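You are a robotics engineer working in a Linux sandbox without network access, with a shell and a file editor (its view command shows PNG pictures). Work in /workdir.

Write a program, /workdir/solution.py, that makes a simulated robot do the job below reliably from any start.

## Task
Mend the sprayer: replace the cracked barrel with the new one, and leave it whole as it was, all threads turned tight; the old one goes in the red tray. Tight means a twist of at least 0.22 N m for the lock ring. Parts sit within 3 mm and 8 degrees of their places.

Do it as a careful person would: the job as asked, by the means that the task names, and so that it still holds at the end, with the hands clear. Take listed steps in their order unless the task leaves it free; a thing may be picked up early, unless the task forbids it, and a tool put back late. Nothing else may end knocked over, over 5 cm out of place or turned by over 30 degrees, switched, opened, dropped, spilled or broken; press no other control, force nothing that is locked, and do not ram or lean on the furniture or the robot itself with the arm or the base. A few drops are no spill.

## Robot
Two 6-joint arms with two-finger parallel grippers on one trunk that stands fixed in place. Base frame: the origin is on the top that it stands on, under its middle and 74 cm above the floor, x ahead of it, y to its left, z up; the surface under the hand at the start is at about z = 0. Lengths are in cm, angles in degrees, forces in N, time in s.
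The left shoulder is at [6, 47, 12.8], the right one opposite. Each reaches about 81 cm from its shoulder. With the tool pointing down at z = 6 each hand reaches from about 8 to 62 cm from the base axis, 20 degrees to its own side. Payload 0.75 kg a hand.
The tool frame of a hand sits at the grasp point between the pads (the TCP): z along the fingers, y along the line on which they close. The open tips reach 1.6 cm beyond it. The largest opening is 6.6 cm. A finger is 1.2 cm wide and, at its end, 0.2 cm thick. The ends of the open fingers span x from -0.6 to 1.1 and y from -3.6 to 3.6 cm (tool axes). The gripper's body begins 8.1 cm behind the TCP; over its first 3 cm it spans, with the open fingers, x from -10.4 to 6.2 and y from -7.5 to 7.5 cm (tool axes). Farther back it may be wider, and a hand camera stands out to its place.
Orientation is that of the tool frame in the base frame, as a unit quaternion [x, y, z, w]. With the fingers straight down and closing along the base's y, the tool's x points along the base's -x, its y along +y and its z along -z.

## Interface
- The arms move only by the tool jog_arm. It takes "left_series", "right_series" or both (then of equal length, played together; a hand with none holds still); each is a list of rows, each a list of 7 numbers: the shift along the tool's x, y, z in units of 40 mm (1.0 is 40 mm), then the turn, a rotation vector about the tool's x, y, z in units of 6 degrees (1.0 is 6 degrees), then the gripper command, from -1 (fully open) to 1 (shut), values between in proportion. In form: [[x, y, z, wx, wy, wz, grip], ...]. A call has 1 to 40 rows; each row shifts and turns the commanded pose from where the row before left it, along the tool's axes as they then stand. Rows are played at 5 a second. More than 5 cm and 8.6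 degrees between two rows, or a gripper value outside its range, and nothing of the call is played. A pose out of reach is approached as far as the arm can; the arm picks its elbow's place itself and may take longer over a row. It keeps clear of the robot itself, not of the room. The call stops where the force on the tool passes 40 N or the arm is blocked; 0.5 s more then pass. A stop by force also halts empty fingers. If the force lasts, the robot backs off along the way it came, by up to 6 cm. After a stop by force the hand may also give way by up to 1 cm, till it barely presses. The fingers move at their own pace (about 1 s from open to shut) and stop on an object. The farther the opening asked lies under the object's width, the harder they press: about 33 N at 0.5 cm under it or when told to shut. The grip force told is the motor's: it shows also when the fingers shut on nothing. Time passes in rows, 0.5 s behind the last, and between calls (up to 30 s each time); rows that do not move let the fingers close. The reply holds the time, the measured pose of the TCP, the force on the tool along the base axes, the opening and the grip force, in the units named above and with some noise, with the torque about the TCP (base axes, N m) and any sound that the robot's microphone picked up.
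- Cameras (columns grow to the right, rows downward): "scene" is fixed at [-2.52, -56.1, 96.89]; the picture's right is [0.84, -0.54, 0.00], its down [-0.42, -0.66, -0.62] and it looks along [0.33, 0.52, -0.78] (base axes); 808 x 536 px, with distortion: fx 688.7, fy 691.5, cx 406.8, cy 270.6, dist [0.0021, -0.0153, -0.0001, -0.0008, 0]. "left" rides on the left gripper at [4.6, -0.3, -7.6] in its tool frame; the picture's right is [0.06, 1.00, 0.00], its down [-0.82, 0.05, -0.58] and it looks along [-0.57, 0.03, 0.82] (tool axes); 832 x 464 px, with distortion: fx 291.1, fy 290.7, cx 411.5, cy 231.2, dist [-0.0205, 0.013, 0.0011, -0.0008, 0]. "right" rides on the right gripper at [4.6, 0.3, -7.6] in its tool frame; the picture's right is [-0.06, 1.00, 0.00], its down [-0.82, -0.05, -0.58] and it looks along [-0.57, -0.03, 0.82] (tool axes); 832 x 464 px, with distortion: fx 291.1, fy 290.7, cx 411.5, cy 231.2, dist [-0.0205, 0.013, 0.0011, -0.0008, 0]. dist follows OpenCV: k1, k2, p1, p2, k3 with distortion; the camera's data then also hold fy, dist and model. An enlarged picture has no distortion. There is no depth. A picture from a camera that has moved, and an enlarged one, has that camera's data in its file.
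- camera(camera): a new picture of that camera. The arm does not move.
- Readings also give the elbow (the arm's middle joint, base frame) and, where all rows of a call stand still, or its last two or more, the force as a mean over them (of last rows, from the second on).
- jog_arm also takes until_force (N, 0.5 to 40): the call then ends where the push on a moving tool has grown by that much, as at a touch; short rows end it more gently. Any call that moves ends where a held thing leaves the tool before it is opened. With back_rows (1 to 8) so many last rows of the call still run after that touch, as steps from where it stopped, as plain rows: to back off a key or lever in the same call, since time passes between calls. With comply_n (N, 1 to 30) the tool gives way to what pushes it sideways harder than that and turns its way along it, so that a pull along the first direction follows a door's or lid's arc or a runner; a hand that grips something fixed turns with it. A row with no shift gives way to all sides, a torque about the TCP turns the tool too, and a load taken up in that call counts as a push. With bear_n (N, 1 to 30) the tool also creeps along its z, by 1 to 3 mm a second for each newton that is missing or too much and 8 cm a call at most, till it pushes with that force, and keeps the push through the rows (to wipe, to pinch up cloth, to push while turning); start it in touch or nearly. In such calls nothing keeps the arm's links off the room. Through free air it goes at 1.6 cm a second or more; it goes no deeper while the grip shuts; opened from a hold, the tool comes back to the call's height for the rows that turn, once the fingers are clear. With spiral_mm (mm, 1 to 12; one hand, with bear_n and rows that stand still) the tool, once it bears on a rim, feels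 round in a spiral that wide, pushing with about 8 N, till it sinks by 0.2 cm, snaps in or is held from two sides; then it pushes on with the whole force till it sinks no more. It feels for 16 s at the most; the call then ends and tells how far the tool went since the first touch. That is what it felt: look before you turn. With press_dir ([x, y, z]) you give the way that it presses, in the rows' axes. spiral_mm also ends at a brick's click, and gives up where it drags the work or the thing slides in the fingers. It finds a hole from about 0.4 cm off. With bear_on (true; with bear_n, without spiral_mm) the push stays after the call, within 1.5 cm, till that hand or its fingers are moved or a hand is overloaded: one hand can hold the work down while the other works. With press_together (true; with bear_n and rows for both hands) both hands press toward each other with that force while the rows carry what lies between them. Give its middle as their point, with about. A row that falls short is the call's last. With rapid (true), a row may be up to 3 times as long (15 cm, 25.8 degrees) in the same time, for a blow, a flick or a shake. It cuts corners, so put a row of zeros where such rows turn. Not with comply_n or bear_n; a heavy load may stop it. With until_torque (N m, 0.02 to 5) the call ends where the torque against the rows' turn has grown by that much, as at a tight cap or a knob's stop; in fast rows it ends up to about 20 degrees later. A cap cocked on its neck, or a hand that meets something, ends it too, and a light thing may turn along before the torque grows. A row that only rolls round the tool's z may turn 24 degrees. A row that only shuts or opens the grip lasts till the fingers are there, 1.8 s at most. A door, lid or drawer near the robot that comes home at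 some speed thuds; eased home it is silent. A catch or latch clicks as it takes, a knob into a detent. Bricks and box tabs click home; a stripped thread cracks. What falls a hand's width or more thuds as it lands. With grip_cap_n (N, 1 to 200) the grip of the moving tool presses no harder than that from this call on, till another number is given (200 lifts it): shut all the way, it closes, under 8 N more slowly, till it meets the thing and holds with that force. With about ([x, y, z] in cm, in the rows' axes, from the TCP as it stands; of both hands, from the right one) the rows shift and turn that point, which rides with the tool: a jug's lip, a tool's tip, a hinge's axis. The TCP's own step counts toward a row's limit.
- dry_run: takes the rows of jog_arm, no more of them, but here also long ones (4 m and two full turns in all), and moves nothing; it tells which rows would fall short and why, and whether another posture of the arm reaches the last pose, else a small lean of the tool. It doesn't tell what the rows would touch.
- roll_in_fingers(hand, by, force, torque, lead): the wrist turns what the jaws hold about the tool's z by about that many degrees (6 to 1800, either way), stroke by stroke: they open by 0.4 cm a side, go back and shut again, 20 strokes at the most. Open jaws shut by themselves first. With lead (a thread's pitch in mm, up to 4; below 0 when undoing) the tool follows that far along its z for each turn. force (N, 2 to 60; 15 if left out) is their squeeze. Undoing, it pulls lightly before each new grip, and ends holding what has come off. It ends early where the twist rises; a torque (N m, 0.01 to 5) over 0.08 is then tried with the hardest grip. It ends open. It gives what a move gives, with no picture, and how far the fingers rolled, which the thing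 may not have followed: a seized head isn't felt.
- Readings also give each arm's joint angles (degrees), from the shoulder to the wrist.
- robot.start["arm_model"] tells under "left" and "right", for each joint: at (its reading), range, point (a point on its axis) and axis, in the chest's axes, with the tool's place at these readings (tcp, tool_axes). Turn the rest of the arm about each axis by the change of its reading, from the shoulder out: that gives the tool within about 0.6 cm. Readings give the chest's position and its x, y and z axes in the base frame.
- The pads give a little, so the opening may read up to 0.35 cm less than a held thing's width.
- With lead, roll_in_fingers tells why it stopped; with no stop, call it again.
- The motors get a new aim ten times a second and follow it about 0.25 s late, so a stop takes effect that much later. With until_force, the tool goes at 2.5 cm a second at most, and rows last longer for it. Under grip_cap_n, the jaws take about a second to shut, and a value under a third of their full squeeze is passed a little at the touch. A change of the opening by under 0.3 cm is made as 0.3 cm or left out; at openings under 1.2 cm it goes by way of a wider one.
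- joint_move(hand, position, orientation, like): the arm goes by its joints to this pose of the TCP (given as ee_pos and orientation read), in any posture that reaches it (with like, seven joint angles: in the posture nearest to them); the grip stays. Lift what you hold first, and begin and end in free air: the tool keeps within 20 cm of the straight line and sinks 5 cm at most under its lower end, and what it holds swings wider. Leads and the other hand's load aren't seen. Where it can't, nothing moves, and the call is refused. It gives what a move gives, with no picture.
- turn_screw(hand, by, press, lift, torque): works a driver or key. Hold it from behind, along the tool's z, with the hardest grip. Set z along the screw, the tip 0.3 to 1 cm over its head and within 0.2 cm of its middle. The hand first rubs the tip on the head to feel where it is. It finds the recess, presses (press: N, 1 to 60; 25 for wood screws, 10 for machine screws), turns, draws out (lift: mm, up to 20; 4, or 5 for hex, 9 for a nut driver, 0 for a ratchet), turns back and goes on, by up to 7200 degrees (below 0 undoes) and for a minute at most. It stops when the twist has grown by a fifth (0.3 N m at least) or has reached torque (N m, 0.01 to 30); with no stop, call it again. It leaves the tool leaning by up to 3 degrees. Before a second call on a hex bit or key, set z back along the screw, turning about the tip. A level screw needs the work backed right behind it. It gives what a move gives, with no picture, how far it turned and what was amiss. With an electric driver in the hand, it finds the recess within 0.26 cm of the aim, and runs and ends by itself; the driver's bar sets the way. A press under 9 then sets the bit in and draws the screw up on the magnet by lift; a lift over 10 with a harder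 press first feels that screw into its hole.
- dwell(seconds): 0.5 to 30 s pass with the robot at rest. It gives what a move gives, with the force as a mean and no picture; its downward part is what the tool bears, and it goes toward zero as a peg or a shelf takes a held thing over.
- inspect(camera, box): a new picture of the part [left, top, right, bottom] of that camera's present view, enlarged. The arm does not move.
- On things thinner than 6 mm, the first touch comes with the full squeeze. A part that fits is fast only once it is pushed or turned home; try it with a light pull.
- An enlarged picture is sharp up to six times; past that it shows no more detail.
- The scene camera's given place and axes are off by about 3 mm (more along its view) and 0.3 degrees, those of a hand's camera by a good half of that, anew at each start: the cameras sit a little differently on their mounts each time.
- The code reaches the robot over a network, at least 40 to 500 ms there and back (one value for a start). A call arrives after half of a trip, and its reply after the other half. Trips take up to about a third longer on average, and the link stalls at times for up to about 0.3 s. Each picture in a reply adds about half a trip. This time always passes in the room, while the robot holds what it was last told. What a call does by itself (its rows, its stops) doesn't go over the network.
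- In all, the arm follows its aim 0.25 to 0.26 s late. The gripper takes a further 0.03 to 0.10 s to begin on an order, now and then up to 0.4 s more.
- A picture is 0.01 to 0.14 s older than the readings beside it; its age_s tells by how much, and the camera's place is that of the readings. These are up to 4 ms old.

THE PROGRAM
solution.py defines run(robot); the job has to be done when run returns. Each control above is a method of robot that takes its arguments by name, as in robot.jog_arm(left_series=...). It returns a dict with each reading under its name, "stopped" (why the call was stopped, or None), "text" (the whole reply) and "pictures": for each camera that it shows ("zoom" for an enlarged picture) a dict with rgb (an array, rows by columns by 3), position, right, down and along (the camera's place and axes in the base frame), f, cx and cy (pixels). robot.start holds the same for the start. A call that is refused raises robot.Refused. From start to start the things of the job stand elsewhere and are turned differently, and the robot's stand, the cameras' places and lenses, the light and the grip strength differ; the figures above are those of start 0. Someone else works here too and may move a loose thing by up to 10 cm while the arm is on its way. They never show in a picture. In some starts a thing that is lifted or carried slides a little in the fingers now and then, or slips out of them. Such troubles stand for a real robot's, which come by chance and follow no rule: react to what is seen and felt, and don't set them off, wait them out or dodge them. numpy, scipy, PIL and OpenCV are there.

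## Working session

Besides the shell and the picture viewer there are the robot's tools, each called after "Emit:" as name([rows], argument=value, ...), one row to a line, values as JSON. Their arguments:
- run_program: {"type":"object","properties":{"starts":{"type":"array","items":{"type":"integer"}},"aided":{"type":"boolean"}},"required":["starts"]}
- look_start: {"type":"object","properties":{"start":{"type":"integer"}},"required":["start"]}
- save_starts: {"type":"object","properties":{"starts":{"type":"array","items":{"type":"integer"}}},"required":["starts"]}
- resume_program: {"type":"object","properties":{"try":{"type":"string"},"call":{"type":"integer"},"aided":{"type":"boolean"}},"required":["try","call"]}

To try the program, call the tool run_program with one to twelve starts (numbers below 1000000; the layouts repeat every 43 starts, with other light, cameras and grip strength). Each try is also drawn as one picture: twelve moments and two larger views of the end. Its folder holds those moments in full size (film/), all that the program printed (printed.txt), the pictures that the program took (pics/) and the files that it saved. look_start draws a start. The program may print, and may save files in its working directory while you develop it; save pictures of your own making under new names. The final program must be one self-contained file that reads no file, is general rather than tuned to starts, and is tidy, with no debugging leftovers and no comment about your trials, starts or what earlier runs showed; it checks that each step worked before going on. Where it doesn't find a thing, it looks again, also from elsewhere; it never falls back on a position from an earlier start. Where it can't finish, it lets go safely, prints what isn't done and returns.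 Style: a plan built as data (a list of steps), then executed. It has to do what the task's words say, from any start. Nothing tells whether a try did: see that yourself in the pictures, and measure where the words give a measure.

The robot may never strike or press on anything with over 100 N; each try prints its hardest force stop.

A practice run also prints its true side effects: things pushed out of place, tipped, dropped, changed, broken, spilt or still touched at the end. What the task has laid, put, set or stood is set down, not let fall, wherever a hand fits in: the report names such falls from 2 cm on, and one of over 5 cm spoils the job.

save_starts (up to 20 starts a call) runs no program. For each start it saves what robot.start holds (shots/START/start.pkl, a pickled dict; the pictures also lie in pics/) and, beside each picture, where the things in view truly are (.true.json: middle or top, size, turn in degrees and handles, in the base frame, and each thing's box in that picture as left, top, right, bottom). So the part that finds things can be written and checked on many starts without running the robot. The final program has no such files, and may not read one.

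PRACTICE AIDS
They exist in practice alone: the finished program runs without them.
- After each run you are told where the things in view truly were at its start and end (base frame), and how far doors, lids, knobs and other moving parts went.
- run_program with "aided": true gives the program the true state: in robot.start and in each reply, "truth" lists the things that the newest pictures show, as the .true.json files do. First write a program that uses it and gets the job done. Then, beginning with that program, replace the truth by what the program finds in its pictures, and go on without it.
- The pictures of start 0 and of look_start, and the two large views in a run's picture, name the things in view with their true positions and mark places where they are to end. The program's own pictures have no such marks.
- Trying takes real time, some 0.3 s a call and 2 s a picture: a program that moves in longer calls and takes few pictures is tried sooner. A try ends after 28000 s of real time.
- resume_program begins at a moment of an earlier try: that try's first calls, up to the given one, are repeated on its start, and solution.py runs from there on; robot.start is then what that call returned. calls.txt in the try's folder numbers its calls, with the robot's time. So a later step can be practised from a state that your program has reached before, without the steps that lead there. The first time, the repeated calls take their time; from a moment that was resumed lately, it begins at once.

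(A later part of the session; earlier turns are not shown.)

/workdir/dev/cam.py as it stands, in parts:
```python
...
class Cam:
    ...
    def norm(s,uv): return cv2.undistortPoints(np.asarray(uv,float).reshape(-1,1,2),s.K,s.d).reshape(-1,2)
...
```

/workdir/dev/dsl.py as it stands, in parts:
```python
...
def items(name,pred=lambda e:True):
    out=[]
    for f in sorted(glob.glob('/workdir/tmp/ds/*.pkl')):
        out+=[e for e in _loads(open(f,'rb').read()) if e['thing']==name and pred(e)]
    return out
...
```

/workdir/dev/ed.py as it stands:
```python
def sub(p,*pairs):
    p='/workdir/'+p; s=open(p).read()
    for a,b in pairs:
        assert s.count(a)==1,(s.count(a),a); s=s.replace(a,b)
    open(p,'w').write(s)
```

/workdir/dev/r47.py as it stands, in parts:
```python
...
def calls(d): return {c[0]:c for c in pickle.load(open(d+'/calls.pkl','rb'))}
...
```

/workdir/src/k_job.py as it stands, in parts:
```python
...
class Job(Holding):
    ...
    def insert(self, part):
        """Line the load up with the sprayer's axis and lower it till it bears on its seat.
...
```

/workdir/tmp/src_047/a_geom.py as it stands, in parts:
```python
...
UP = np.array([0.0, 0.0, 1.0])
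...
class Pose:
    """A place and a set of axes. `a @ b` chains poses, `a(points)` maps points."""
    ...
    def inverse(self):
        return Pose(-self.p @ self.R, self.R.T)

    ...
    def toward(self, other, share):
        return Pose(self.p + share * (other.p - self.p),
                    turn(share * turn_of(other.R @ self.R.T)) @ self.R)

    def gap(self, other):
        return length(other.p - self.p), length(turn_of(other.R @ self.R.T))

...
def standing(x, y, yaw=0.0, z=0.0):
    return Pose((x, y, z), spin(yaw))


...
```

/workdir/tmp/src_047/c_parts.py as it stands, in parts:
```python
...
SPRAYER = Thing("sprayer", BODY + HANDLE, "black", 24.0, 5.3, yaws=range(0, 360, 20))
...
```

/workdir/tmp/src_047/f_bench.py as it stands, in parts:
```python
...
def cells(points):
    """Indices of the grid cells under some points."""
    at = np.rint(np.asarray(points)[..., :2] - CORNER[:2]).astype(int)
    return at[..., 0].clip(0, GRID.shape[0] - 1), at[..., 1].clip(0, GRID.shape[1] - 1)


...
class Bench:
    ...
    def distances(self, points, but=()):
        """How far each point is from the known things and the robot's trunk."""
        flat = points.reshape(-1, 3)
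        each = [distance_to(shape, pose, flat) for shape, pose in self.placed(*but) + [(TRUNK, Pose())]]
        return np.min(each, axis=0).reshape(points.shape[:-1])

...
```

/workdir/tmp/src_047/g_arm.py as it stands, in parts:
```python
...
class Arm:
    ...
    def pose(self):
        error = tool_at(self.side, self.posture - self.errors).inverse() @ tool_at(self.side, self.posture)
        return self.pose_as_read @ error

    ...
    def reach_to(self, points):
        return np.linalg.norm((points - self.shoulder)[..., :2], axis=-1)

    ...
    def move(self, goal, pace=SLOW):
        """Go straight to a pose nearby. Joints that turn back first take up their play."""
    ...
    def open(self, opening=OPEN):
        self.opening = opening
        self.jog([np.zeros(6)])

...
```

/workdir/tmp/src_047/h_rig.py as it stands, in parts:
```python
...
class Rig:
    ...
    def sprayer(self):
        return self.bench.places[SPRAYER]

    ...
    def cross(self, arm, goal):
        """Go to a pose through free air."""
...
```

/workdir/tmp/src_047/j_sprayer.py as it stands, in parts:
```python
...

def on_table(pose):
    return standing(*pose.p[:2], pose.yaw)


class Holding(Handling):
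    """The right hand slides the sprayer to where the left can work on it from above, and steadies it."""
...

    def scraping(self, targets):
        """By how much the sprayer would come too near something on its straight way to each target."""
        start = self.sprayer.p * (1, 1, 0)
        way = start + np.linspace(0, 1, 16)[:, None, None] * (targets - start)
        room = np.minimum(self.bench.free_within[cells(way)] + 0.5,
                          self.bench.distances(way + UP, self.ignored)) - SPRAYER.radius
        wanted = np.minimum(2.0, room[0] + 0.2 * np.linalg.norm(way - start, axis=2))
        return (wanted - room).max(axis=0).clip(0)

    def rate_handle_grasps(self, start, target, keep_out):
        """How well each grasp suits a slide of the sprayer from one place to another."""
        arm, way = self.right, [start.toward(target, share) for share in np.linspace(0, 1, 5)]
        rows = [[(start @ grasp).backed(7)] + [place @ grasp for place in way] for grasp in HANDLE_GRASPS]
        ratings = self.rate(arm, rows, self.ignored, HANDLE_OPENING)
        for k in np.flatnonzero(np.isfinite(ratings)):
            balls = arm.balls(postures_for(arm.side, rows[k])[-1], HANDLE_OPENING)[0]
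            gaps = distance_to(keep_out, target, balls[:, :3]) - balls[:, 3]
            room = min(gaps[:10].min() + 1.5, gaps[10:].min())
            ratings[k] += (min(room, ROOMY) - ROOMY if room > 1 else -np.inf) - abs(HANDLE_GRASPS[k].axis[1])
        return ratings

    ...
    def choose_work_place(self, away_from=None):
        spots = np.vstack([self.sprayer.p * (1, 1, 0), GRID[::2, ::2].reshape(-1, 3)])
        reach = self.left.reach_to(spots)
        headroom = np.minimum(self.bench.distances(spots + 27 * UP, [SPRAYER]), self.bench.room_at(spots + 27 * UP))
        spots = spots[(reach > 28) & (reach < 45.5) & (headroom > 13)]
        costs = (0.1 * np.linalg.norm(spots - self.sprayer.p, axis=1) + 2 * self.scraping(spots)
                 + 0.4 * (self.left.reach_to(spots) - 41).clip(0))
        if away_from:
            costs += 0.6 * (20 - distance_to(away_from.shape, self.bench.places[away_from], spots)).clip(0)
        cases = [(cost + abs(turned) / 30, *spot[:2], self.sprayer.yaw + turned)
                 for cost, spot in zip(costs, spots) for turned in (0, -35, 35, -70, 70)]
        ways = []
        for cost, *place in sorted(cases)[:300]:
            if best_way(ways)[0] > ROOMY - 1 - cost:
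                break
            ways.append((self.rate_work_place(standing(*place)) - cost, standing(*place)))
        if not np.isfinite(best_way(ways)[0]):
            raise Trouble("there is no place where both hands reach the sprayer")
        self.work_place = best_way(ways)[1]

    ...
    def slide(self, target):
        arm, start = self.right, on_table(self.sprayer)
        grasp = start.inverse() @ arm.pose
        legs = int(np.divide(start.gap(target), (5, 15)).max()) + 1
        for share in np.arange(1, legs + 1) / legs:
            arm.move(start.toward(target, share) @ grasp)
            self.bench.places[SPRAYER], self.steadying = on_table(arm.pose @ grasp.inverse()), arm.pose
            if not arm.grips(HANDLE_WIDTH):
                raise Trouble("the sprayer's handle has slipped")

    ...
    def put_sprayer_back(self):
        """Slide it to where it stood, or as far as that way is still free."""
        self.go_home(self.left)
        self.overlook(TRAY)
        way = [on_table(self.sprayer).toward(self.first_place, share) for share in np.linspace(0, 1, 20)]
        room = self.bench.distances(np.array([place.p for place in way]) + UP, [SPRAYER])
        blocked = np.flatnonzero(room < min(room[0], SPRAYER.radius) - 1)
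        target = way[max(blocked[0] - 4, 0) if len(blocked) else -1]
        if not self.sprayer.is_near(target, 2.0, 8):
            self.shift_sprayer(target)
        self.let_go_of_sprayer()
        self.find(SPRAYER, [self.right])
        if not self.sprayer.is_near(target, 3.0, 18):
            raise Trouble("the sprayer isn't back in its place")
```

Emit:
run_program(starts=[270,271,272,273,274,275,276,277,278,279,280,281], aided=true)

```text
start 270: the program ran to its end; ended at 600 s after 332 calls; force stops 0; side effects: none; picture: runs/053_start270/film.png
truly, at the start (base frame, cm): hand sprayer middle [30.2, -7.3, 7.9], turned -149.0 degrees; barrel middle [37.1, -21.5, 5.3], turned -96.0 degrees; dosing cup middle [30.3, -7.3, 18.5], turned -149.0 degrees; lock ring middle [30.3, -7.3, 15.9], turned -149.0 degrees; scrap top [28.0, 12.0, 0.4], turned -98.0 degrees; trap funnel middle [27.9, -45.0, 2.2], turned -90.0 degrees; leaflet middle [58.6, -13.1, 13.3], turned -90.0 degrees; trap roof middle [43.4, -45.0, 0.9], turned -90.0 degrees
truly, at the end (base frame, cm): hand sprayer middle [30.0, -7.1, 7.9], turned -149.0 degrees; dosing cup middle [30.1, -7.1, 18.5], turned -150.0 degrees; lock ring middle [30.1, -7.1, 15.9], turned -125.0 degrees; cracked barrel middle [28.0, 12.1, 5.7], turned -51.0 degrees; scrap top [28.0, 12.0, 0.4], turned -98.0 degrees; trap funnel middle [27.9, -45.0, 2.2], turned -90.0 degrees; trap bucket middle [34.4, -60.0, 4.3], turned -90.0 degrees; trap roof middle [43.4, -45.0, 0.9], turned -90.0 degrees; leaflet middle [61.5, -60.0, 13.3], turned -90.0 degrees; lure basket middle [28.9, -77.5, 2.2], turned -90.0 degrees

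start 271: the program ran to its end; ended at 551 s after 313 calls; force stops 0; side effects: none; picture: runs/053_start271/film.png
truly, at the start (base frame, cm): hand sprayer middle [28.3, 10.2, 7.9], turned -99.0 degrees; barrel middle [28.9, -13.5, 5.3], turned -73.0 degrees; dosing cup middle [28.3, 10.3, 18.5], turned -99.0 degrees; lock ring middle [28.3, 10.3, 15.9], turned -99.0 degrees; scrap top [27.5, 31.4, 0.4], turned -123.0 degrees; trap bucket middle [34.4, -40.0, 4.3], turned -90.0 degrees; red tray middle [27.5, 31.4, 1.2], turned -123.0 degrees; lure basket middle [28.9, -57.5, 2.2], turned -90.0 degrees; trap funnel middle [27.9, -25.0, 2.2], turned -90.0 degrees; leaflet middle [61.5, -40.0, 13.3], turned -90.0 degrees; trap roof middle [43.4, -25.0, 0.9], turned -90.0 degrees
truly, at the end (base frame, cm): hand sprayer middle [28.4, 9.1, 7.9], turned -99.0 degrees; dosing cup middle [28.5, 9.2, 18.5], turned -100.0 degrees; lock ring middle [28.5, 9.2, 15.9], turned -82.0 degrees; cracked barrel middle [26.4, 32.2, 5.7], turned -79.0 degrees; scrap top [27.5, 31.4, 0.4], turned -123.0 degrees; trap bucket middle [34.4, -40.0, 4.3], turned -90.0 degrees; lure basket middle [28.9, -57.5, 2.2], turned -90.0 degrees; red tray middle [27.5, 31.4, 1.2], turned -123.0 degrees; trap funnel middle [27.9, -25.0, 2.2], turned -90.0 degrees; leaflet middle [61.5, -40.0, 13.3], turned -90.0 degrees; trap roof middle [43.4, -25.0, 0.9], turned -90.0 degrees

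start 272: the program ran to its end; ended at 694 s after 334 calls; force stops 0; side effects: none; picture: runs/053_start272/film.png
truly, at the start (base frame, cm): hand sprayer middle [27.3, -1.8, 7.9], turned -97.0 degrees; barrel middle [4.3, -9.9, 5.3], turned 109.0 degrees; dosing cup middle [27.3, -1.7, 18.5], turned -97.0 degrees; lock ring middle [27.3, -1.7, 15.9], turned -97.0 degrees; scrap top [17.9, 24.6, 0.4], turned -102.0 degrees; trap bucket middle [24.4, -50.0, 4.3], turned -90.0 degrees; leaflet middle [51.5, -50.0, 13.3], turned -90.0 degrees; red tray middle [17.9, 24.6, 1.2], turned -102.0 degrees; trap roof middle [33.4, -35.0, 0.9], turned -90.0 degrees; trap funnel middle [17.9, -35.0, 2.2], turned -90.0 degrees; leaflet middle [48.7, -0.8, 13.3], turned -93.0 degrees; lure basket middle [18.9, -67.5, 2.2], turned -90.0 degrees
truly, at the end (base frame, cm): hand sprayer middle [28.5, -1.2, 7.9], turned -95.0 degrees; dosing cup middle [28.5, -1.0, 18.5], turned -149.0 degrees; lock ring middle [28.5, -1.0, 15.9], turned -97.0 degrees; cracked barrel middle [17.9, 24.4, 5.7], turned -85.0 degrees; scrap top [17.9, 24.6, 0.4], turned -102.0 degrees; trap bucket middle [24.4, -50.0, 4.3], turned -90.0 degrees; leaflet middle [51.5, -50.0, 13.3], turned -90.0 degrees; trap funnel middle [17.9, -35.0, 2.2], turned -90.0 degrees; trap roof middle [33.4, -35.0, 0.9], turned -90.0 degrees; lure basket middle [18.9, -67.5, 2.2], turned -90.0 degrees; red tray middle [17.9, 24.6, 1.2], turned -102.0 degrees
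put on the dosing cup: the dosing cup isn't where it was

start 273: the program ran to its end; ended at 722 s after 355 calls; force stops 0; side effects: none; picture: runs/053_start273/film.png
truly, at the start (base frame, cm): hand sprayer middle [17.6, -1.2, 7.9], turned -19.0 degrees; barrel middle [8.0, -15.1, 5.3], turned 177.0 degrees; dosing cup middle [17.5, -1.2, 18.5], turned -19.0 degrees; lock ring middle [17.5, -1.2, 15.9], turned -19.0 degrees; scrap top [24.8, 22.2, 0.4], turned -73.0 degrees; trap bucket middle [24.4, -50.0, 4.3], turned -90.0 degrees; leaflet middle [51.5, -50.0, 13.3], turned -90.0 degrees; leaflet middle [48.1, 10.9, 13.3], turned -93.0 degrees; red tray middle [24.8, 22.2, 1.2], turned -73.0 degrees; trap roof middle [33.4, -35.0, 0.9], turned -90.0 degrees; trap funnel middle [17.9, -35.0, 2.2], turned -90.0 degrees
truly, at the end (base frame, cm): hand sprayer middle [17.7, -1.4, 7.9], turned -17.0 degrees; dosing cup middle [17.6, -1.4, 18.5], turned -17.0 degrees; lock ring middle [17.5, -1.4, 15.9], turned 9.0 degrees; cracked barrel middle [24.9, 21.9, 5.7], turned -27.0 degrees; scrap top [24.8, 22.2, 0.4], turned -73.0 degrees; trap bucket middle [24.4, -50.0, 4.3], turned -90.0 degrees; leaflet middle [51.5, -50.0, 13.3], turned -90.0 degrees; trap funnel middle [17.9, -35.0, 2.2], turned -90.0 degrees; trap roof middle [33.4, -35.0, 0.9], turned -90.0 degrees; red tray middle [24.8, 22.2, 1.2], turned -73.0 degrees
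put on the lock ring: the lock ring isn't where it was

start 274: the program ran to its end; ended at 578 s after 334 calls; force stops 0; side effects: none; picture: runs/053_start274/film.png
truly, at the start (base frame, cm): hand sprayer middle [35.1, 7.8, 7.9], turned -136.0 degrees; barrel middle [30.3, -9.3, 5.8], turned 89.0 degrees; dosing cup middle [35.2, 7.9, 18.5], turned -136.0 degrees; lock ring middle [35.2, 7.9, 15.9], turned -136.0 degrees; scrap top [26.6, 27.8, 0.4], turned -89.0 degrees; trap bucket middle [34.4, -45.0, 4.3], turned -90.0 degrees; lure basket middle [28.9, -62.5, 2.2], turned -90.0 degrees; trap funnel middle [27.9, -30.0, 2.2], turned -90.0 degrees; red tray middle [26.6, 27.8, 1.2], turned -89.0 degrees; trap roof middle [43.4, -30.0, 0.9], turned -90.0 degrees; leaflet middle [61.5, -45.0, 13.3], turned -90.0 degrees; leaflet middle [59.2, 8.6, 13.3], turned -92.0 degrees
truly, at the end (base frame, cm): hand sprayer middle [35.8, 7.8, 7.9], turned -137.0 degrees; dosing cup middle [35.9, 7.9, 18.5], turned -139.0 degrees; lock ring middle [35.9, 7.9, 15.9], turned -144.0 degrees; cracked barrel middle [26.6, 27.9, 5.7], turned -132.0 degrees; scrap top [26.6, 27.8, 0.4], turned -89.0 degrees; trap bucket middle [34.4, -45.0, 4.3], turned -90.0 degrees; lure basket middle [28.9, -62.5, 2.2], turned -90.0 degrees; trap funnel middle [27.9, -30.0, 2.2], turned -90.0 degrees; red tray middle [26.6, 27.8, 1.2], turned -89.0 degrees; trap roof middle [43.4, -30.0, 0.9], turned -90.0 degrees; leaflet middle [61.5, -45.0, 13.3], turned -90.0 degrees
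put on the lock ring: the lock ring isn't where it was

start 275: the program ran to its end; ended at 595 s after 318 calls; force stops 0; side effects: none; picture: runs/053_start275/film.png
truly, at the start (base frame, cm): hand sprayer middle [24.2, -0.4, 7.9], turned -119.0 degrees; barrel middle [28.2, -27.3, 2.0], turned -180.0 degrees; dosing cup middle [24.3, -0.3, 18.5], turned -119.0 degrees; lock ring middle [24.3, -0.3, 15.9], turned -119.0 degrees; scrap top [13.6, 22.7, 0.4], turned -58.0 degrees; trap bucket middle [24.4, -50.0, 4.3], turned -90.0 degrees; leaflet middle [51.5, -50.0, 13.3], turned -90.0 degrees; trap roof middle [33.4, -35.0, 0.9], turned -90.0 degrees; trap funnel middle [17.9, -35.0, 2.2], turned -90.0 degrees; leaflet middle [50.7, 7.3, 13.3], turned -91.0 degrees; red tray middle [13.6, 22.7, 1.2], turned -58.0 degrees; lure basket middle [18.9, -67.5, 2.2], turned -90.0 degrees
truly, at the end (base frame, cm): hand sprayer middle [23.0, 0.1, 7.9], turned -117.0 degrees; dosing cup middle [23.0, 0.2, 18.5], turned -115.0 degrees; lock ring middle [23.0, 0.2, 15.9], turned -108.0 degrees; cracked barrel middle [13.6, 22.7, 5.7], turned -103.0 degrees; scrap top [13.6, 22.7, 0.4], turned -58.0 degrees; trap bucket middle [24.4, -50.0, 4.3], turned -90.0 degrees; leaflet middle [51.5, -50.0, 13.3], turned -90.0 degrees; trap funnel middle [17.9, -35.0, 2.2], turned -90.0 degrees; trap roof middle [33.4, -35.0, 0.9], turned -90.0 degrees; lure basket middle [18.9, -67.5, 2.2], turned -90.0 degrees; leaflet middle [52.5, 56.0, 69.3], turned -90.0 degrees; red tray middle [13.6, 22.7, 1.2], turned -58.0 degrees

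start 276: the program ran to its end; ended at 600 s after 317 calls; force stops 0; side effects: none; picture: runs/053_start276/film.png
truly, at the start (base frame, cm): hand sprayer middle [30.2, -5.1, 7.9], turned -98.0 degrees; barrel middle [35.1, -21.7, 5.3], turned -139.0 degrees; dosing cup middle [30.2, -5.0, 18.5], turned -98.0 degrees; lock ring middle [30.2, -5.0, 15.9], turned -98.0 degrees; scrap top [20.3, 15.9, 0.4], turned -81.0 degrees; trap funnel middle [22.9, -35.0, 2.2], turned -90.0 degrees; leaflet middle [53.2, 2.2, 13.3], turned -85.0 degrees; trap roof middle [38.4, -35.0, 0.9], turned -90.0 degrees; leaflet middle [57.5, 56.0, 69.3], turned -90.0 degrees; red tray middle [20.3, 15.9, 1.2], turned -81.0 degrees
truly, at the end (base frame, cm): hand sprayer middle [28.8, -5.3, 7.9], turned -96.0 degrees; dosing cup middle [28.8, -5.2, 18.5], turned -96.0 degrees; lock ring middle [28.8, -5.2, 15.9], turned -120.0 degrees; cracked barrel middle [16.8, 15.2, 5.7], turned -66.0 degrees; scrap top [20.3, 15.9, 0.4], turned -81.0 degrees; trap bucket middle [29.4, -50.0, 4.3], turned -90.0 degrees; trap funnel middle [22.9, -35.0, 2.2], turned -90.0 degrees; trap roof middle [38.4, -35.0, 0.9], turned -90.0 degrees; leaflet middle [56.5, -50.0, 13.3], turned -90.0 degrees; lure basket middle [23.9, -67.5, 2.2], turned -90.0 degrees; leaflet middle [57.5, 56.0, 69.3], turned -90.0 degrees; red tray middle [20.3, 15.9, 1.2], turned -81.0 degrees

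start 277: the program ran to its end; ended at 542 s after 298 calls; force stops 0; side effects: none; picture: runs/053_start277/film.png
truly, at the start (base frame, cm): hand sprayer middle [31.2, 5.1, 7.9], turned -98.0 degrees; barrel middle [17.9, 2.3, 5.3], turned 142.0 degrees; dosing cup middle [31.2, 5.3, 18.5], turned -98.0 degrees; lock ring middle [31.2, 5.3, 15.9], turned -98.0 degrees; scrap top [23.8, 30.5, 0.4], turned -106.0 degrees; trap bucket middle [24.4, -45.0, 4.3], turned -90.0 degrees; leaflet middle [51.5, -45.0, 13.3], turned -90.0 degrees; red tray middle [23.8, 30.5, 1.2], turned -106.0 degrees; trap roof middle [33.4, -30.0, 0.9], turned -90.0 degrees; trap funnel middle [17.9, -30.0, 2.2], turned -90.0 degrees; leaflet middle [50.3, 7.4, 13.3], turned -93.0 degrees
truly, at the end (base frame, cm): hand sprayer middle [31.3, 5.6, 7.9], turned -98.0 degrees; dosing cup middle [31.3, 5.8, 18.5], turned -97.0 degrees; lock ring middle [31.3, 5.8, 15.9], turned -85.0 degrees; cracked barrel middle [23.9, 30.4, 5.7], turned -91.0 degrees; scrap top [23.8, 30.5, 0.4], turned -106.0 degrees; trap bucket middle [24.4, -45.0, 4.3], turned -90.0 degrees; leaflet middle [51.5, -45.0, 13.3], turned -90.0 degrees; lure basket middle [18.9, -62.5, 2.2], turned -90.0 degrees; red tray middle [23.8, 30.5, 1.2], turned -106.0 degrees; trap funnel middle [17.9, -30.0, 2.2], turned -90.0 degrees; trap roof middle [33.4, -30.0, 0.9], turned -90.0 degrees

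start 278: the program ran to its end; ended at 696 s after 333 calls; force stops 0; side effects: none; picture: runs/053_start278/film.png
truly, at the start (base frame, cm): hand sprayer middle [24.1, -11.8, 7.9], turned -132.0 degrees; barrel middle [30.4, -36.5, 1.7], turned 4.0 degrees; dosing cup middle [24.2, -11.7, 18.5], turned -132.0 degrees; lock ring middle [24.2, -11.7, 15.9], turned -132.0 degrees; scrap top [30.2, 13.8, 0.4], turned -118.0 degrees; trap funnel middle [22.8, -45.1, 2.2], turned -91.0 degrees; trap bucket middle [29.4, -60.0, 4.3], turned -90.0 degrees; trap roof middle [38.4, -45.0, 0.9], turned -90.0 degrees; leaflet middle [56.5, -60.0, 13.3], turned -90.0 degrees; leaflet middle [57.5, 46.0, 69.3], turned -90.0 degrees; lure basket middle [23.9, -77.5, 2.2], turned -90.0 degrees
truly, at the end (base frame, cm): hand sprayer middle [24.2, -11.8, 7.9], turned -132.0 degrees; dosing cup middle [24.3, -11.8, 18.5], turned -131.0 degrees; lock ring middle [24.2, -11.7, 15.9], turned 115.0 degrees; cracked barrel middle [30.2, 13.7, 5.7], turned -72.0 degrees; scrap top [30.3, 13.8, 0.4], turned -118.0 degrees; trap funnel middle [22.8, -45.1, 2.2], turned -91.0 degrees; trap bucket middle [29.4, -60.0, 4.3], turned -90.0 degrees; trap roof middle [38.4, -45.0, 0.9], turned -90.0 degrees; leaflet middle [56.5, -60.0, 13.3], turned -90.0 degrees; leaflet middle [57.5, 46.0, 69.3], turned -90.0 degrees; lure basket middle [23.9, -77.5, 2.2], turned -90.0 degrees
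put on the lock ring: the lock ring isn't where it was

start 279: the program ran to its end; ended at 626 s after 328 calls; force stops 0; side effects: none; picture: runs/053_start279/film.png
truly, at the start (base frame, cm): hand sprayer middle [22.5, -16.4, 7.9], turned -88.0 degrees; barrel middle [37.8, -8.3, 5.3], turned 67.0 degrees; dosing cup middle [22.5, -16.3, 18.5], turned -88.0 degrees; lock ring middle [22.5, -16.3, 15.9], turned -88.0 degrees; scrap top [24.4, 7.7, 0.4], turned -88.0 degrees; trap funnel middle [27.9, -45.0, 2.2], turned -90.0 degrees; trap roof middle [43.4, -45.0, 0.9], turned -90.0 degrees; trap bucket middle [34.4, -60.0, 4.3], turned -90.0 degrees
truly, at the end (base frame, cm): hand sprayer middle [23.8, -16.4, 7.9], turned -89.0 degrees; dosing cup middle [23.8, -16.3, 18.5], turned -90.0 degrees; lock ring middle [23.8, -16.3, 15.9], turned -65.0 degrees; cracked barrel middle [25.2, 9.2, 5.7], turned -72.0 degrees; scrap top [25.2, 9.2, 0.4], turned -97.0 degrees; trap funnel middle [27.9, -45.0, 2.2], turned -90.0 degrees; trap bucket middle [34.4, -60.0, 4.3], turned -90.0 degrees; trap roof middle [43.4, -45.0, 0.9], turned -90.0 degrees; leaflet middle [61.5, -60.0, 13.3], turned -90.0 degrees; lure basket middle [28.9, -77.5, 2.2], turned -90.0 degrees

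start 280: the program ran to its end; ended at 632 s after 317 calls; force stops 0; side effects: none; picture: runs/053_start280/film.png
truly, at the start (base frame, cm): hand sprayer middle [24.7, 4.8, 7.9], turned -124.0 degrees; barrel middle [23.3, -13.5, 5.3], turned 10.0 degrees; dosing cup middle [24.8, 4.9, 18.5], turned -124.0 degrees; lock ring middle [24.8, 4.9, 15.9], turned -124.0 degrees; scrap top [26.6, 27.5, 0.4], turned -86.0 degrees; trap bucket middle [29.4, -40.0, 4.3], turned -90.0 degrees; lure basket middle [23.9, -57.5, 2.2], turned -90.0 degrees; red tray middle [26.6, 27.5, 1.2], turned -86.0 degrees; leaflet middle [54.8, 12.4, 13.3], turned -93.0 degrees; leaflet middle [56.5, -40.0, 13.3], turned -90.0 degrees; trap funnel middle [22.9, -25.0, 2.2], turned -90.0 degrees; trap roof middle [38.4, -25.0, 0.9], turned -90.0 degrees
truly, at the end (base frame, cm): hand sprayer middle [25.0, 5.7, 7.9], turned -124.0 degrees; dosing cup middle [25.0, 5.9, 18.5], turned -124.0 degrees; lock ring middle [25.0, 5.8, 15.9], turned -98.0 degrees; cracked barrel middle [26.6, 27.3, 5.7], turned -131.0 degrees; scrap top [26.6, 27.5, 0.4], turned -86.0 degrees; trap bucket middle [29.4, -40.0, 4.3], turned -90.0 degrees; lure basket middle [23.9, -57.5, 2.2], turned -90.0 degrees; leaflet middle [56.5, -40.0, 13.3], turned -90.0 degrees; trap funnel middle [22.9, -25.0, 2.2], turned -90.0 degrees; red tray middle [26.6, 27.5, 1.2], turned -86.0 degrees; trap roof middle [38.4, -25.0, 0.9], turned -90.0 degrees

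start 281: the program ran to its end; ended at 587 s after 327 calls; force stops 0; side effects: none; picture: runs/053_start281/film.png
truly, at the start (base frame, cm): hand sprayer middle [25.8, 6.4, 7.9], turned -113.0 degrees; barrel middle [43.3, -13.6, 5.3], turned 128.0 degrees; dosing cup middle [25.9, 6.5, 18.5], turned -113.0 degrees; lock ring middle [25.9, 6.5, 15.9], turned -113.0 degrees; scrap top [16.8, 28.8, 0.4], turned -96.0 degrees; trap bucket middle [24.4, -45.0, 4.3], turned -90.0 degrees; leaflet middle [51.5, -45.0, 13.3], turned -90.0 degrees; leaflet middle [50.2, 14.7, 13.3], turned -95.0 degrees; trap roof middle [33.4, -30.0, 0.9], turned -90.0 degrees; trap funnel middle [17.9, -30.0, 2.2], turned -90.0 degrees; red tray middle [16.8, 28.8, 1.2], turned -96.0 degrees
truly, at the end (base frame, cm): hand sprayer middle [26.0, 6.8, 7.9], turned -113.0 degrees; dosing cup middle [26.1, 7.0, 18.5], turned -161.0 degrees; lock ring middle [26.1, 6.9, 15.9], turned -92.0 degrees; cracked barrel middle [17.0, 28.8, 5.7], turned -109.0 degrees; scrap top [16.8, 28.8, 0.4], turned -96.0 degrees; trap bucket middle [24.4, -45.0, 4.3], turned -90.0 degrees; leaflet middle [51.5, -45.0, 13.3], turned -90.0 degrees; lure basket middle [18.9, -62.5, 2.2], turned -90.0 degrees; trap funnel middle [17.9, -30.0, 2.2], turned -90.0 degrees; trap roof middle [33.4, -30.0, 0.9], turned -90.0 degrees; red tray middle [16.8, 28.8, 1.2], turned -96.0 degrees; leaflet middle [50.2, 14.7, 13.3], turned -95.0 degrees
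put on the dosing cup: the dosing cup isn't where it was
```

```bash
cd /workdir; for s in runs/053_start*; do echo -n "$(basename $s) peak: "; grep 'roll L \[-6 3' $s/trace.txt | sed 's/.* w\([0-9.]*\) F.*tw\([-0-9.]*\) .*/\2/' | tr '\n' ' '; echo -n " | "; grep 'stroke True' $s/trace.txt | cut -c14-32 | tr '\n' ' '; grep 'roll L \[1.00' $s/trace.txt | tail -1 | sed 's/.*tw/tw/'; done; grep -B3 -A32 'STEP 10' runs/053_start278/trace.txt | grep -v 'settle\|hold_sprayer\|look_for\|travel' | cut -c1-150 | head -40; ls runs/053_start279; tail -5 runs/053_start279/printed.txt
```

```text
053_start270 peak: -0.20 -0.08 -0.06 -0.05 -0.11 -0.06  | stroke True wound 7 tw0.38 q6 22.6
053_start271 peak: -0.27 -0.08 -0.12 0.00 -0.04 -0.05  | stroke True wound 7 tw0.38 q6 19.3
053_start272 peak: -0.15 -0.10 -0.03 -0.07 -0.07 -0.08  | stroke True wound 7 tw0.44 q6 14.6
053_start273 peak: -0.25 -0.09 -0.04 -0.05 -0.07 -0.05  | stroke True wound 7 tw0.39 q6 12.7
053_start274 peak: -0.13 -0.09 -0.08 -0.06 -0.05 -0.07  | stroke True wound 7 tw0.46 q6 13.3
053_start275 peak: -0.12 -0.08 -0.02 -0.05 -0.06 -0.05  | stroke True wound 7 tw0.41 q6 5.2
053_start276 peak: -0.24 -0.39 -0.08 -0.10 -0.03 -0.07  | stroke True wound 7 tw0.41 q6 16.6
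053_start277 peak: -0.32 -0.38 -0.68 -0.07 -0.05 -0.08  | stroke True wound 7 tw0.42 q6 8.4
053_start278 peak: -0.17 -0.36 -0.06 -0.07 -0.07 -0.08  | stroke True wound 7 tw0.41 q6 15.4
053_start279 peak: -0.19 -0.09 -0.02 -0.07 -0.09 -0.03  | stroke True wound 7 tw0.41 q6 10.0
053_start280 peak: -0.21 -0.08 -0.10 -0.07 -0.03 -0.06  | stroke True wound 7 tw0.42 q6 20.6
053_start281 peak: -0.15 -0.09 -0.08 -0.08 -0.08 -0.08  | stroke True wound 7 tw0.40 q6 -5.5
218  466.1   locate sprayer m0.89 q0.89 s0.90 [10.    4.49  7.89] y-90.9 t0.1 TRUE [9.8, 4.5, 7.9] y-90 t0
218  466.1   spot lock ring 15.2 q0.98 h15.29 t1; q0.95 h15.35 t1; q0.86 h15.44 t1; q0.41 h17.21 t3; TRUE [9.8, 4.6, 16.5] y160 t0
218  466.1  PRINT done: put on the lock ring
218  466.1  === STEP 10 turn the lock ring tight real 896 s
218  466.1  tighten
218  466.1   install lock ring
218  466.1   grip_in_sprayer lock ring 150
220  472.1    locate sprayer m0.93 q0.93 s0.87 [10.1   4.39  7.87] y-90.6 t0.6 TRUE [9.8, 4.5, 7.9] y-90 t0
222  474.5    locate sprayer m0.93 q0.93 s0.87 [10.13  4.39  7.89] y-90.6 t0.6 TRUE [9.8, 4.5, 7.9] y-90 t0
225  480.3    shut L [200] None [10.24  4.7  17.11] w5.37 F[ 0.2  6.7 -0.4] tw0.01 q6 -149.7
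226  484.1    roll L [70 10.00] False [10.31  4.57 17.06] w5.37 F[ 1.3 -5.2  9.8] tw0.08 q6 -80.4
227  486.4    roll L [70 10.00] False [10.17  4.36 17.03] w5.37 F[ 1.4 -9.8 12.6] tw0.06 q6 -10.3
228  488.6    roll L [70 10.00] False [ 9.86  4.48 16.9 ] w5.37 F[-0.2 -5.   8.6] tw0.04 q6 59.6
229  490.9    roll L [70 10.00] False [ 9.96  4.64 16.82] w5.37 F[-0.1 -4.1 10.9] tw0.10 q6 129.4
229  490.9   stroke False wound 279 [0.08 0.06 0.04 0.1 ]
230  492.6   open L [] None [ 9.95  4.64 16.82] w6.56 F[ 0.3 -0.9  1.4] tw0.03 q6 129.7
232  498.6   roll L [-280.33] False [10.11  4.58 21.65] w6.56 F[ 0.8 -5.4 -1.5] tw-0.06 q6 -149.7
232  498.6   grip_in_sprayer lock ring 150
234  499.8    locate sprayer m0.92 q0.92 s0.87 [10.15  4.39  7.86] y-90.5 t0.7 TRUE [9.8, 4.5, 7.9] y-90 t0
236  502.2    locate sprayer m0.90 q0.90 s0.86 [10.15  4.39  7.88] y-90.4 t0.6 TRUE [9.8, 4.5, 7.9] y-90 t0
239  507.8    shut L [200] None [10.19  4.55 16.73] w5.37 F[-0.4  5.2  0.3] tw0.03 q6 -149.5
240  510.5    roll L [70 10.00] False [10.23  4.49 16.66] w5.37 F[ 1.4 -3.7 10. ] tw0.07 q6 -80.3
241  512.7    roll L [70 10.00] False [10.14  4.38 16.6 ] w5.37 F[0.2 2.8 2.2] tw0.08 q6 -10.2
242  515.0    roll L [70 10.00] False [10.01  4.49 16.5 ] w5.37 F[-0.8  1.2  4. ] tw0.04 q6 59.9
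243  518.9    roll L [45 3.00] False [10.05  4.54 16.45] w5.37 F[-0.2 -4.7  6.8] tw0.04 q6 104.8
244  521.5    roll L [25.17 3.00] False [10.06  4.55 16.43] w5.37 F[-0.2  2.6  3.6] tw0.08 q6 130.2
244  521.5   stroke False wound 559 [0.08 0.06 0.04 0.1  0.07 0.08 0.04 0.04 0.08]
245  523.6   open L [] None [10.06  4.55 16.42] w6.58 F[ 0.6 -2.4  0.8] tw0.02 q6 130.2
247  529.8   roll L [-280.53] False [10.16  4.44 21.75] w6.58 F[-0.4 -2.5 -0.1] tw0.02 q6 -149.6
calls.pkl
calls.txt
film
film.png
fits.pkl
pics
points.pkl
printed.txt
solution.py
trace.txt
```

```bash
cd /workdir; cat > tmp/trk.py <<'E'
import sys,pickle
L=pickle.load(open(sys.argv[1]+'/calls.pkl','rb')); last=None; ln=None
for n,name,kw,c in L:
    if isinstance(c,dict):
        for t in c.get('truth') or []:
            if t['name']==sys.argv[2]:
                v=(tuple(t['centre']),t['yaw'])
                if v!=last: print(ln,'->',n,c['time'],v)
                last=v; ln=n
E
python3 tmp/trk.py runs/053_start279 'red tray'; python3 tmp/trk.py runs/053_start279 'scrap'; grep -n 'STEP\|work place' runs/053_start279/trace.txt | cut -c1-100
```

```text
None -> 3 10.3 ((24.4, 7.7, 1.2), -88.0)
43 -> 44 90.2 ((25.1, 9.0, 1.2), -96.0)
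44 -> 45 92.2 ((25.2, 9.2, 1.2), -97.0)
2:  0    0.0  === STEP 0 look over the table real 1 s
28: 13   27.4  === STEP 1 choose a place to work real 52 s
29: 13   27.4  work place <[10.  9.  0.] y-88 t0.0> back 44.0 44.0
31: 13   27.4  === STEP 2 bring the new barrel within reach real 52 s
53: 33   66.5  === STEP 3 slide the sprayer there and steady it real 91 s
56: 35   70.1   work place <[12.  5.  0.] y-88 t0.0> back 44.0 44.0
71: 49   99.4  === STEP 4 take off the dosing cup real 150 s
94: 68  135.3  === STEP 5 take out the plunger real 244 s
118: 88  176.4  === STEP 6 unscrew the lock ring real 328 s
183:147  283.4  === STEP 7 put the cracked barrel in the red tray real 595 s
216:171  328.7  === STEP 8 put in the new barrel real 666 s
247:198  379.4  === STEP 9 put on the lock ring real 737 s
274:220  420.3  === STEP 10 turn the lock ring tight real 828 s
327:267  508.5  === STEP 11 put in the plunger real 1050 s
355:288  548.7  === STEP 12 put on the dosing cup real 1143 s
382:309  586.2  === STEP 13 slide the sprayer back and see that it is whole real 1251 s
404:322  613.5  === STEP 14 see that the cracked barrel is still in the tray real 1308 s
415:327  622.2  === STEP 15 take the hands clear real 1315 sTraceback (most recent call last):
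  File "/workdir/tmp/trk.py", line 7, in <module>
    v=(tuple(t['centre']),t['yaw'])
             ~^^^^^^^^^^
KeyError: 'centre'
```

View /workdir/runs/053_start279/film.png

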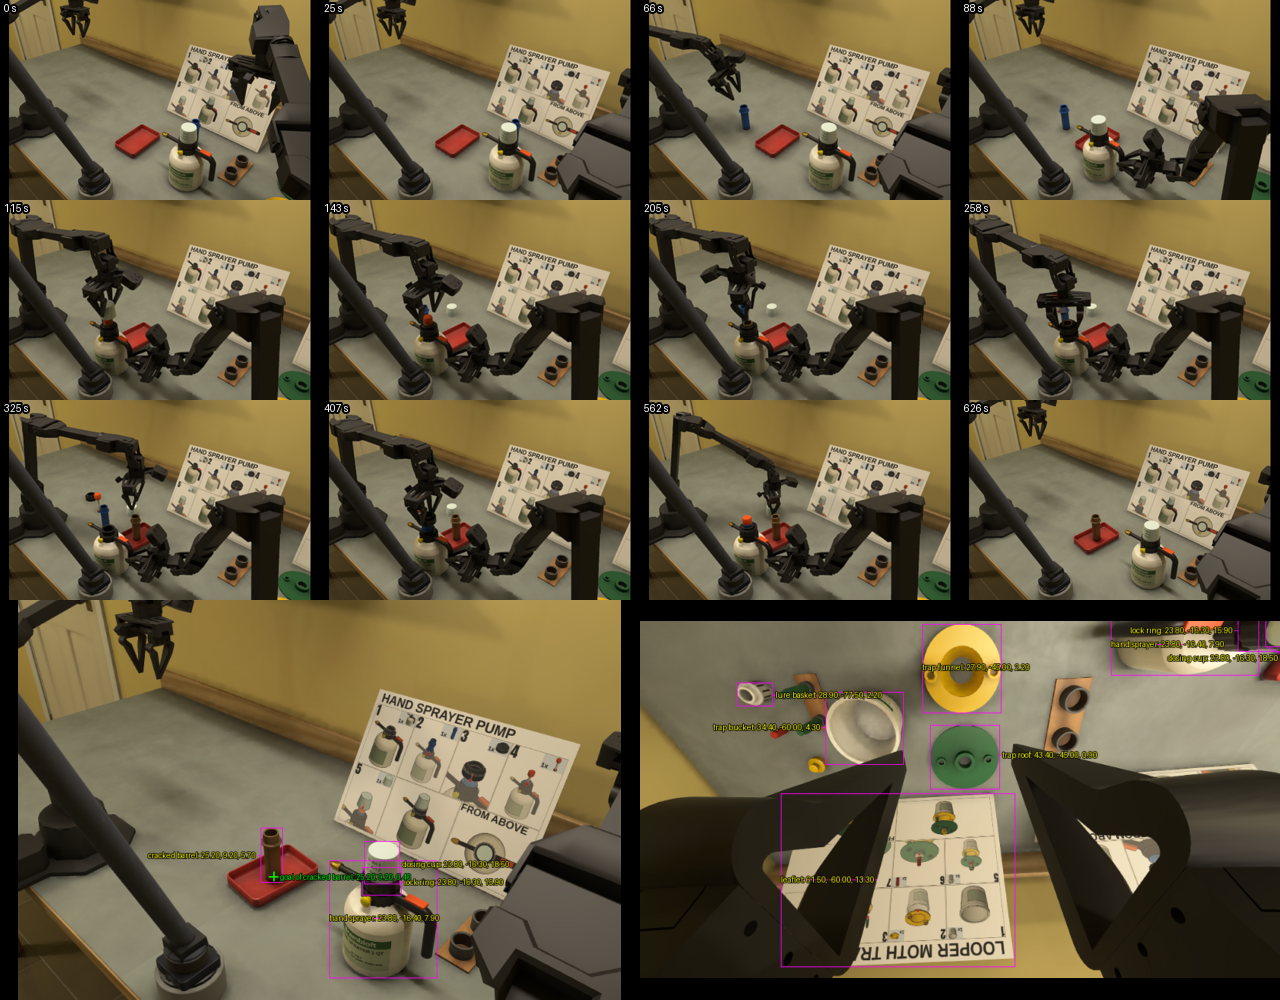

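```bash
cd /workdir; cat > tmp/trk2.py <<'E'
import sys,pickle,glob,numpy as np
for f in sorted(glob.glob('runs/0[345][0-9]_start*/calls.pkl')):
    if int(f[5:8]) not in (35,36,37,43,45,47,53): continue
    L=pickle.load(open(f,'rb')); T={}
    for n,name,kw,c in L:
        if isinstance(c,dict):
            for t in c.get('truth') or []:
                if 'centre' in t and t['name'] not in ('hand sprayer','barrel','cracked barrel','lock ring','pump plunger','dosing cup','leaflet'): T.setdefault(t['name'],[]).append((n,np.array(t['centre']),t['yaw']))
    for k,v in T.items():
        d=np.linalg.norm(v[-1][1]-v[0][1]); a=(v[-1][2]-v[0][2]+180)%360-180
        if d>0.25 or abs(a)>2:
            ch=[(b[0]) for a_,b in zip(v,v[1:]) if np.linalg.norm(a_[1]-b[1])>0.15]
            print(f[5:-10],'layout',int(f.split('start')[1].split('/')[0])%43,k,'%.1f'%d,a,ch)
E
python3 tmp/trk2.py
```

```text
035_start64 layout 21 red tray 0.3 1.0 [302]
037_start176 layout 4 red tray 1.9 -9.0 [44, 45, 239]
043_start221 layout 6 red tray 16.9 40.0 [321, 325, 326, 327, 335, 336, 337]
045_start236 layout 21 red tray 2.5 4.0 [147]
053_start279 layout 21 red tray 1.7 -9.0 [44, 45]
```

```bash
cd /workdir; cat dev/st.py; cp -r src tmp/src_053; cat > tmp/e3.py <<'E'
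import sys; sys.path.insert(0,'dev')
from ed import sub
sub('src/j_sprayer.py',
('''

def on_table(pose):
    return standing(*pose.p[:2], pose.yaw)
''','''BOWS = (0, 0.12, -0.12, 0.25, -0.25)  # how far the way of a slide may bow out to a side, as a share of its length
WAY_SHARES = np.linspace(0, 1, 17)


def on_table(pose):
    return standing(*pose.p[:2], pose.yaw)


def bowed_ways(start, targets, bow):
    """Points along the ways over the table from a start to some targets."""
    shares, ahead = WAY_SHARES[:, None, None], targets - start
    return (start + shares * ahead + bow * np.sin(np.pi * shares) * np.cross(UP, ahead)) * (1, 1, 0)
'''),
('''    def scraping(self, targets):
        """By how much the sprayer would come too near something on its straight way to each target."""
        start = self.sprayer.p * (1, 1, 0)
        way = start + np.linspace(0, 1, 16)[:, None, None] * (targets - start)
        room = np.minimum(self.bench.free_within[cells(way)] + 0.5,
                          self.bench.distances(way + UP, self.ignored)) - SPRAYER.radius
        wanted = np.minimum(2.0, room[0] + 0.2 * np.linalg.norm(way - start, axis=2))
        return (wanted - room).max(axis=0).clip(0)
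''','''    def sliding_costs(self, start, targets):
        """For each bow and target: by how much the sprayer would come too near something, and a bit for the detour."""
        ways = np.array([bowed_ways(start.p, targets, bow) for bow in BOWS])
        room = np.minimum(self.bench.free_within[cells(ways)] + 0.5,
                          self.bench.distances(ways + UP, self.ignored)) - SPRAYER.radius
        wanted = np.minimum(2.0, room[:, :1] + 0.2 * np.linalg.norm(ways - ways[:, :1], axis=-1))
        return (wanted - room).max(axis=1).clip(0) + 4 * np.abs(BOWS)[:, None]

    def sliding_way(self, start, target):
        """The sprayer's poses on the best way from one place to another."""
        points = bowed_ways(start.p, target.p[None], BOWS[self.sliding_costs(start, target.p[None]).argmin()])
        return [Pose(point, start.toward(target, share).R) for point, share in zip(points[:, 0], WAY_SHARES)]
'''),
('''        arm, way = self.right, [start.toward(target, share) for share in np.linspace(0, 1, 5)]
''','''        arm, way = self.right, self.sliding_way(start, target)[::4]
'''),
('''        costs = (0.1 * np.linalg.norm(spots - self.sprayer.p, axis=1) + 2 * self.scraping(spots)
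                 + 0.4 * (self.left.reach_to(spots) - 41).clip(0))
''','''        costs = (2 * self.sliding_costs(self.sprayer, spots).min(axis=0)
                 + 0.1 * np.linalg.norm(spots - self.sprayer.p, axis=1) + 0.4 * (self.left.reach_to(spots) - 41).clip(0))
'''),
('''        grasp = start.inverse() @ arm.pose
        legs = int(np.divide(start.gap(target), (5, 15)).max()) + 1
        for share in np.arange(1, legs + 1) / legs:
            arm.move(start.toward(target, share) @ grasp)
''','''        grasp, way = start.inverse() @ arm.pose, self.sliding_way(start, target)
        legs = int(np.divide(start.gap(target), (5, 15)).max()) + 1
        for share in np.arange(1, legs + 1) / legs:
            arm.move(way[np.abs(WAY_SHARES - share).argmin()] @ grasp)
'''),
('''        way = [on_table(self.sprayer).toward(self.first_place, share) for share in np.linspace(0, 1, 20)]
''','''        way = self.sliding_way(on_table(self.sprayer), self.first_place)
'''),
('max(blocked[0] - 4, 0)','max(blocked[0] - 3, 0)'))
E
python3 tmp/e3.py; awk 'length>120' src/*.py; sed -n 1,14p src/j_sprayer.py
```

```text
import os,sys
os.environ['OMP_NUM_THREADS']='1'; os.environ['OPENBLAS_NUM_THREADS']='1'
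exec(open("load.py").read()); RESUME=UPTO=None
_t=open('tail.py').read(); exec(_t[:_t.index('class _Rec')]); exec('class _Rec: pass'); exec(_t[_t.index('class _P('):_t.index('def run(')])
exec(_t[_t.index("def _f("):_t.index("def _trace(")])
def state(d,step):
    job=_loads(pickle.load(open(d+'/points.pkl','rb'))[step][1])
    for a in job.arms: a.__dict__.setdefault('misses',[])
    b=job.bench
    if np.ndim(b.back)==0:
        b.back=np.full(151,35.); b.redraw()
        for t,p in list(b.places.items()): b.note(t,p)
        if job.first_place: b.back=np.maximum(b.back,job.first_place.p[0]+7.8)
    b.redraw(); return job
def things(d):
    T=[]
    for n,name,kw,r in pickle.load(open(d+'/calls.pkl','rb'))[:14]:
        if not isinstance(r,str): T+=r.get('truth') or []
    return T
def chart_image(b):
    col=np.array([(60,60,60),(170,170,170),(0,0,200),(255,255,255)],np.uint8)
    im=np.ascontiguousarray(cv2.resize(col[b.ground][::-1,::-1],None,fx=3,fy=3,interpolation=cv2.INTER_NEAREST)); return im
def px(p): return (int((75-p[1])*3+1),int((75-p[0])*3+1))
                 + 0.1 * np.linalg.norm(spots - self.sprayer.p, axis=1) + 0.4 * (self.left.reach_to(spots) - 41).clip(0))


# ---------------------------------------------------------------- holding the sprayer

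HANDLE_GRASPS = [Pose(HANDLE_BAR, pointing(180 + aside, pitch)).backed(0.2)
                 for aside in range(-75, 76, 15) for pitch in (15, 25, 40, 50)]
# What the right hand has to keep out of: the sprayer but for its bar and, at work, the left hand turning over it.
AT_REST = BODY + HANDLE[:2] + lathe("black", (15, 3.5), (22.5, 3.5))
AT_WORK = AT_REST + lathe("black", (15, 3.5), (22.5, 7.0), (22.5, 11.0), (45, 11.0))
BOWS = (0, 0.12, -0.12, 0.25, -0.25)  # how far the way of a slide may bow out to a side, as a share of its length
WAY_SHARES = np.linspace(0, 1, 17)


def on_table(pose):
```

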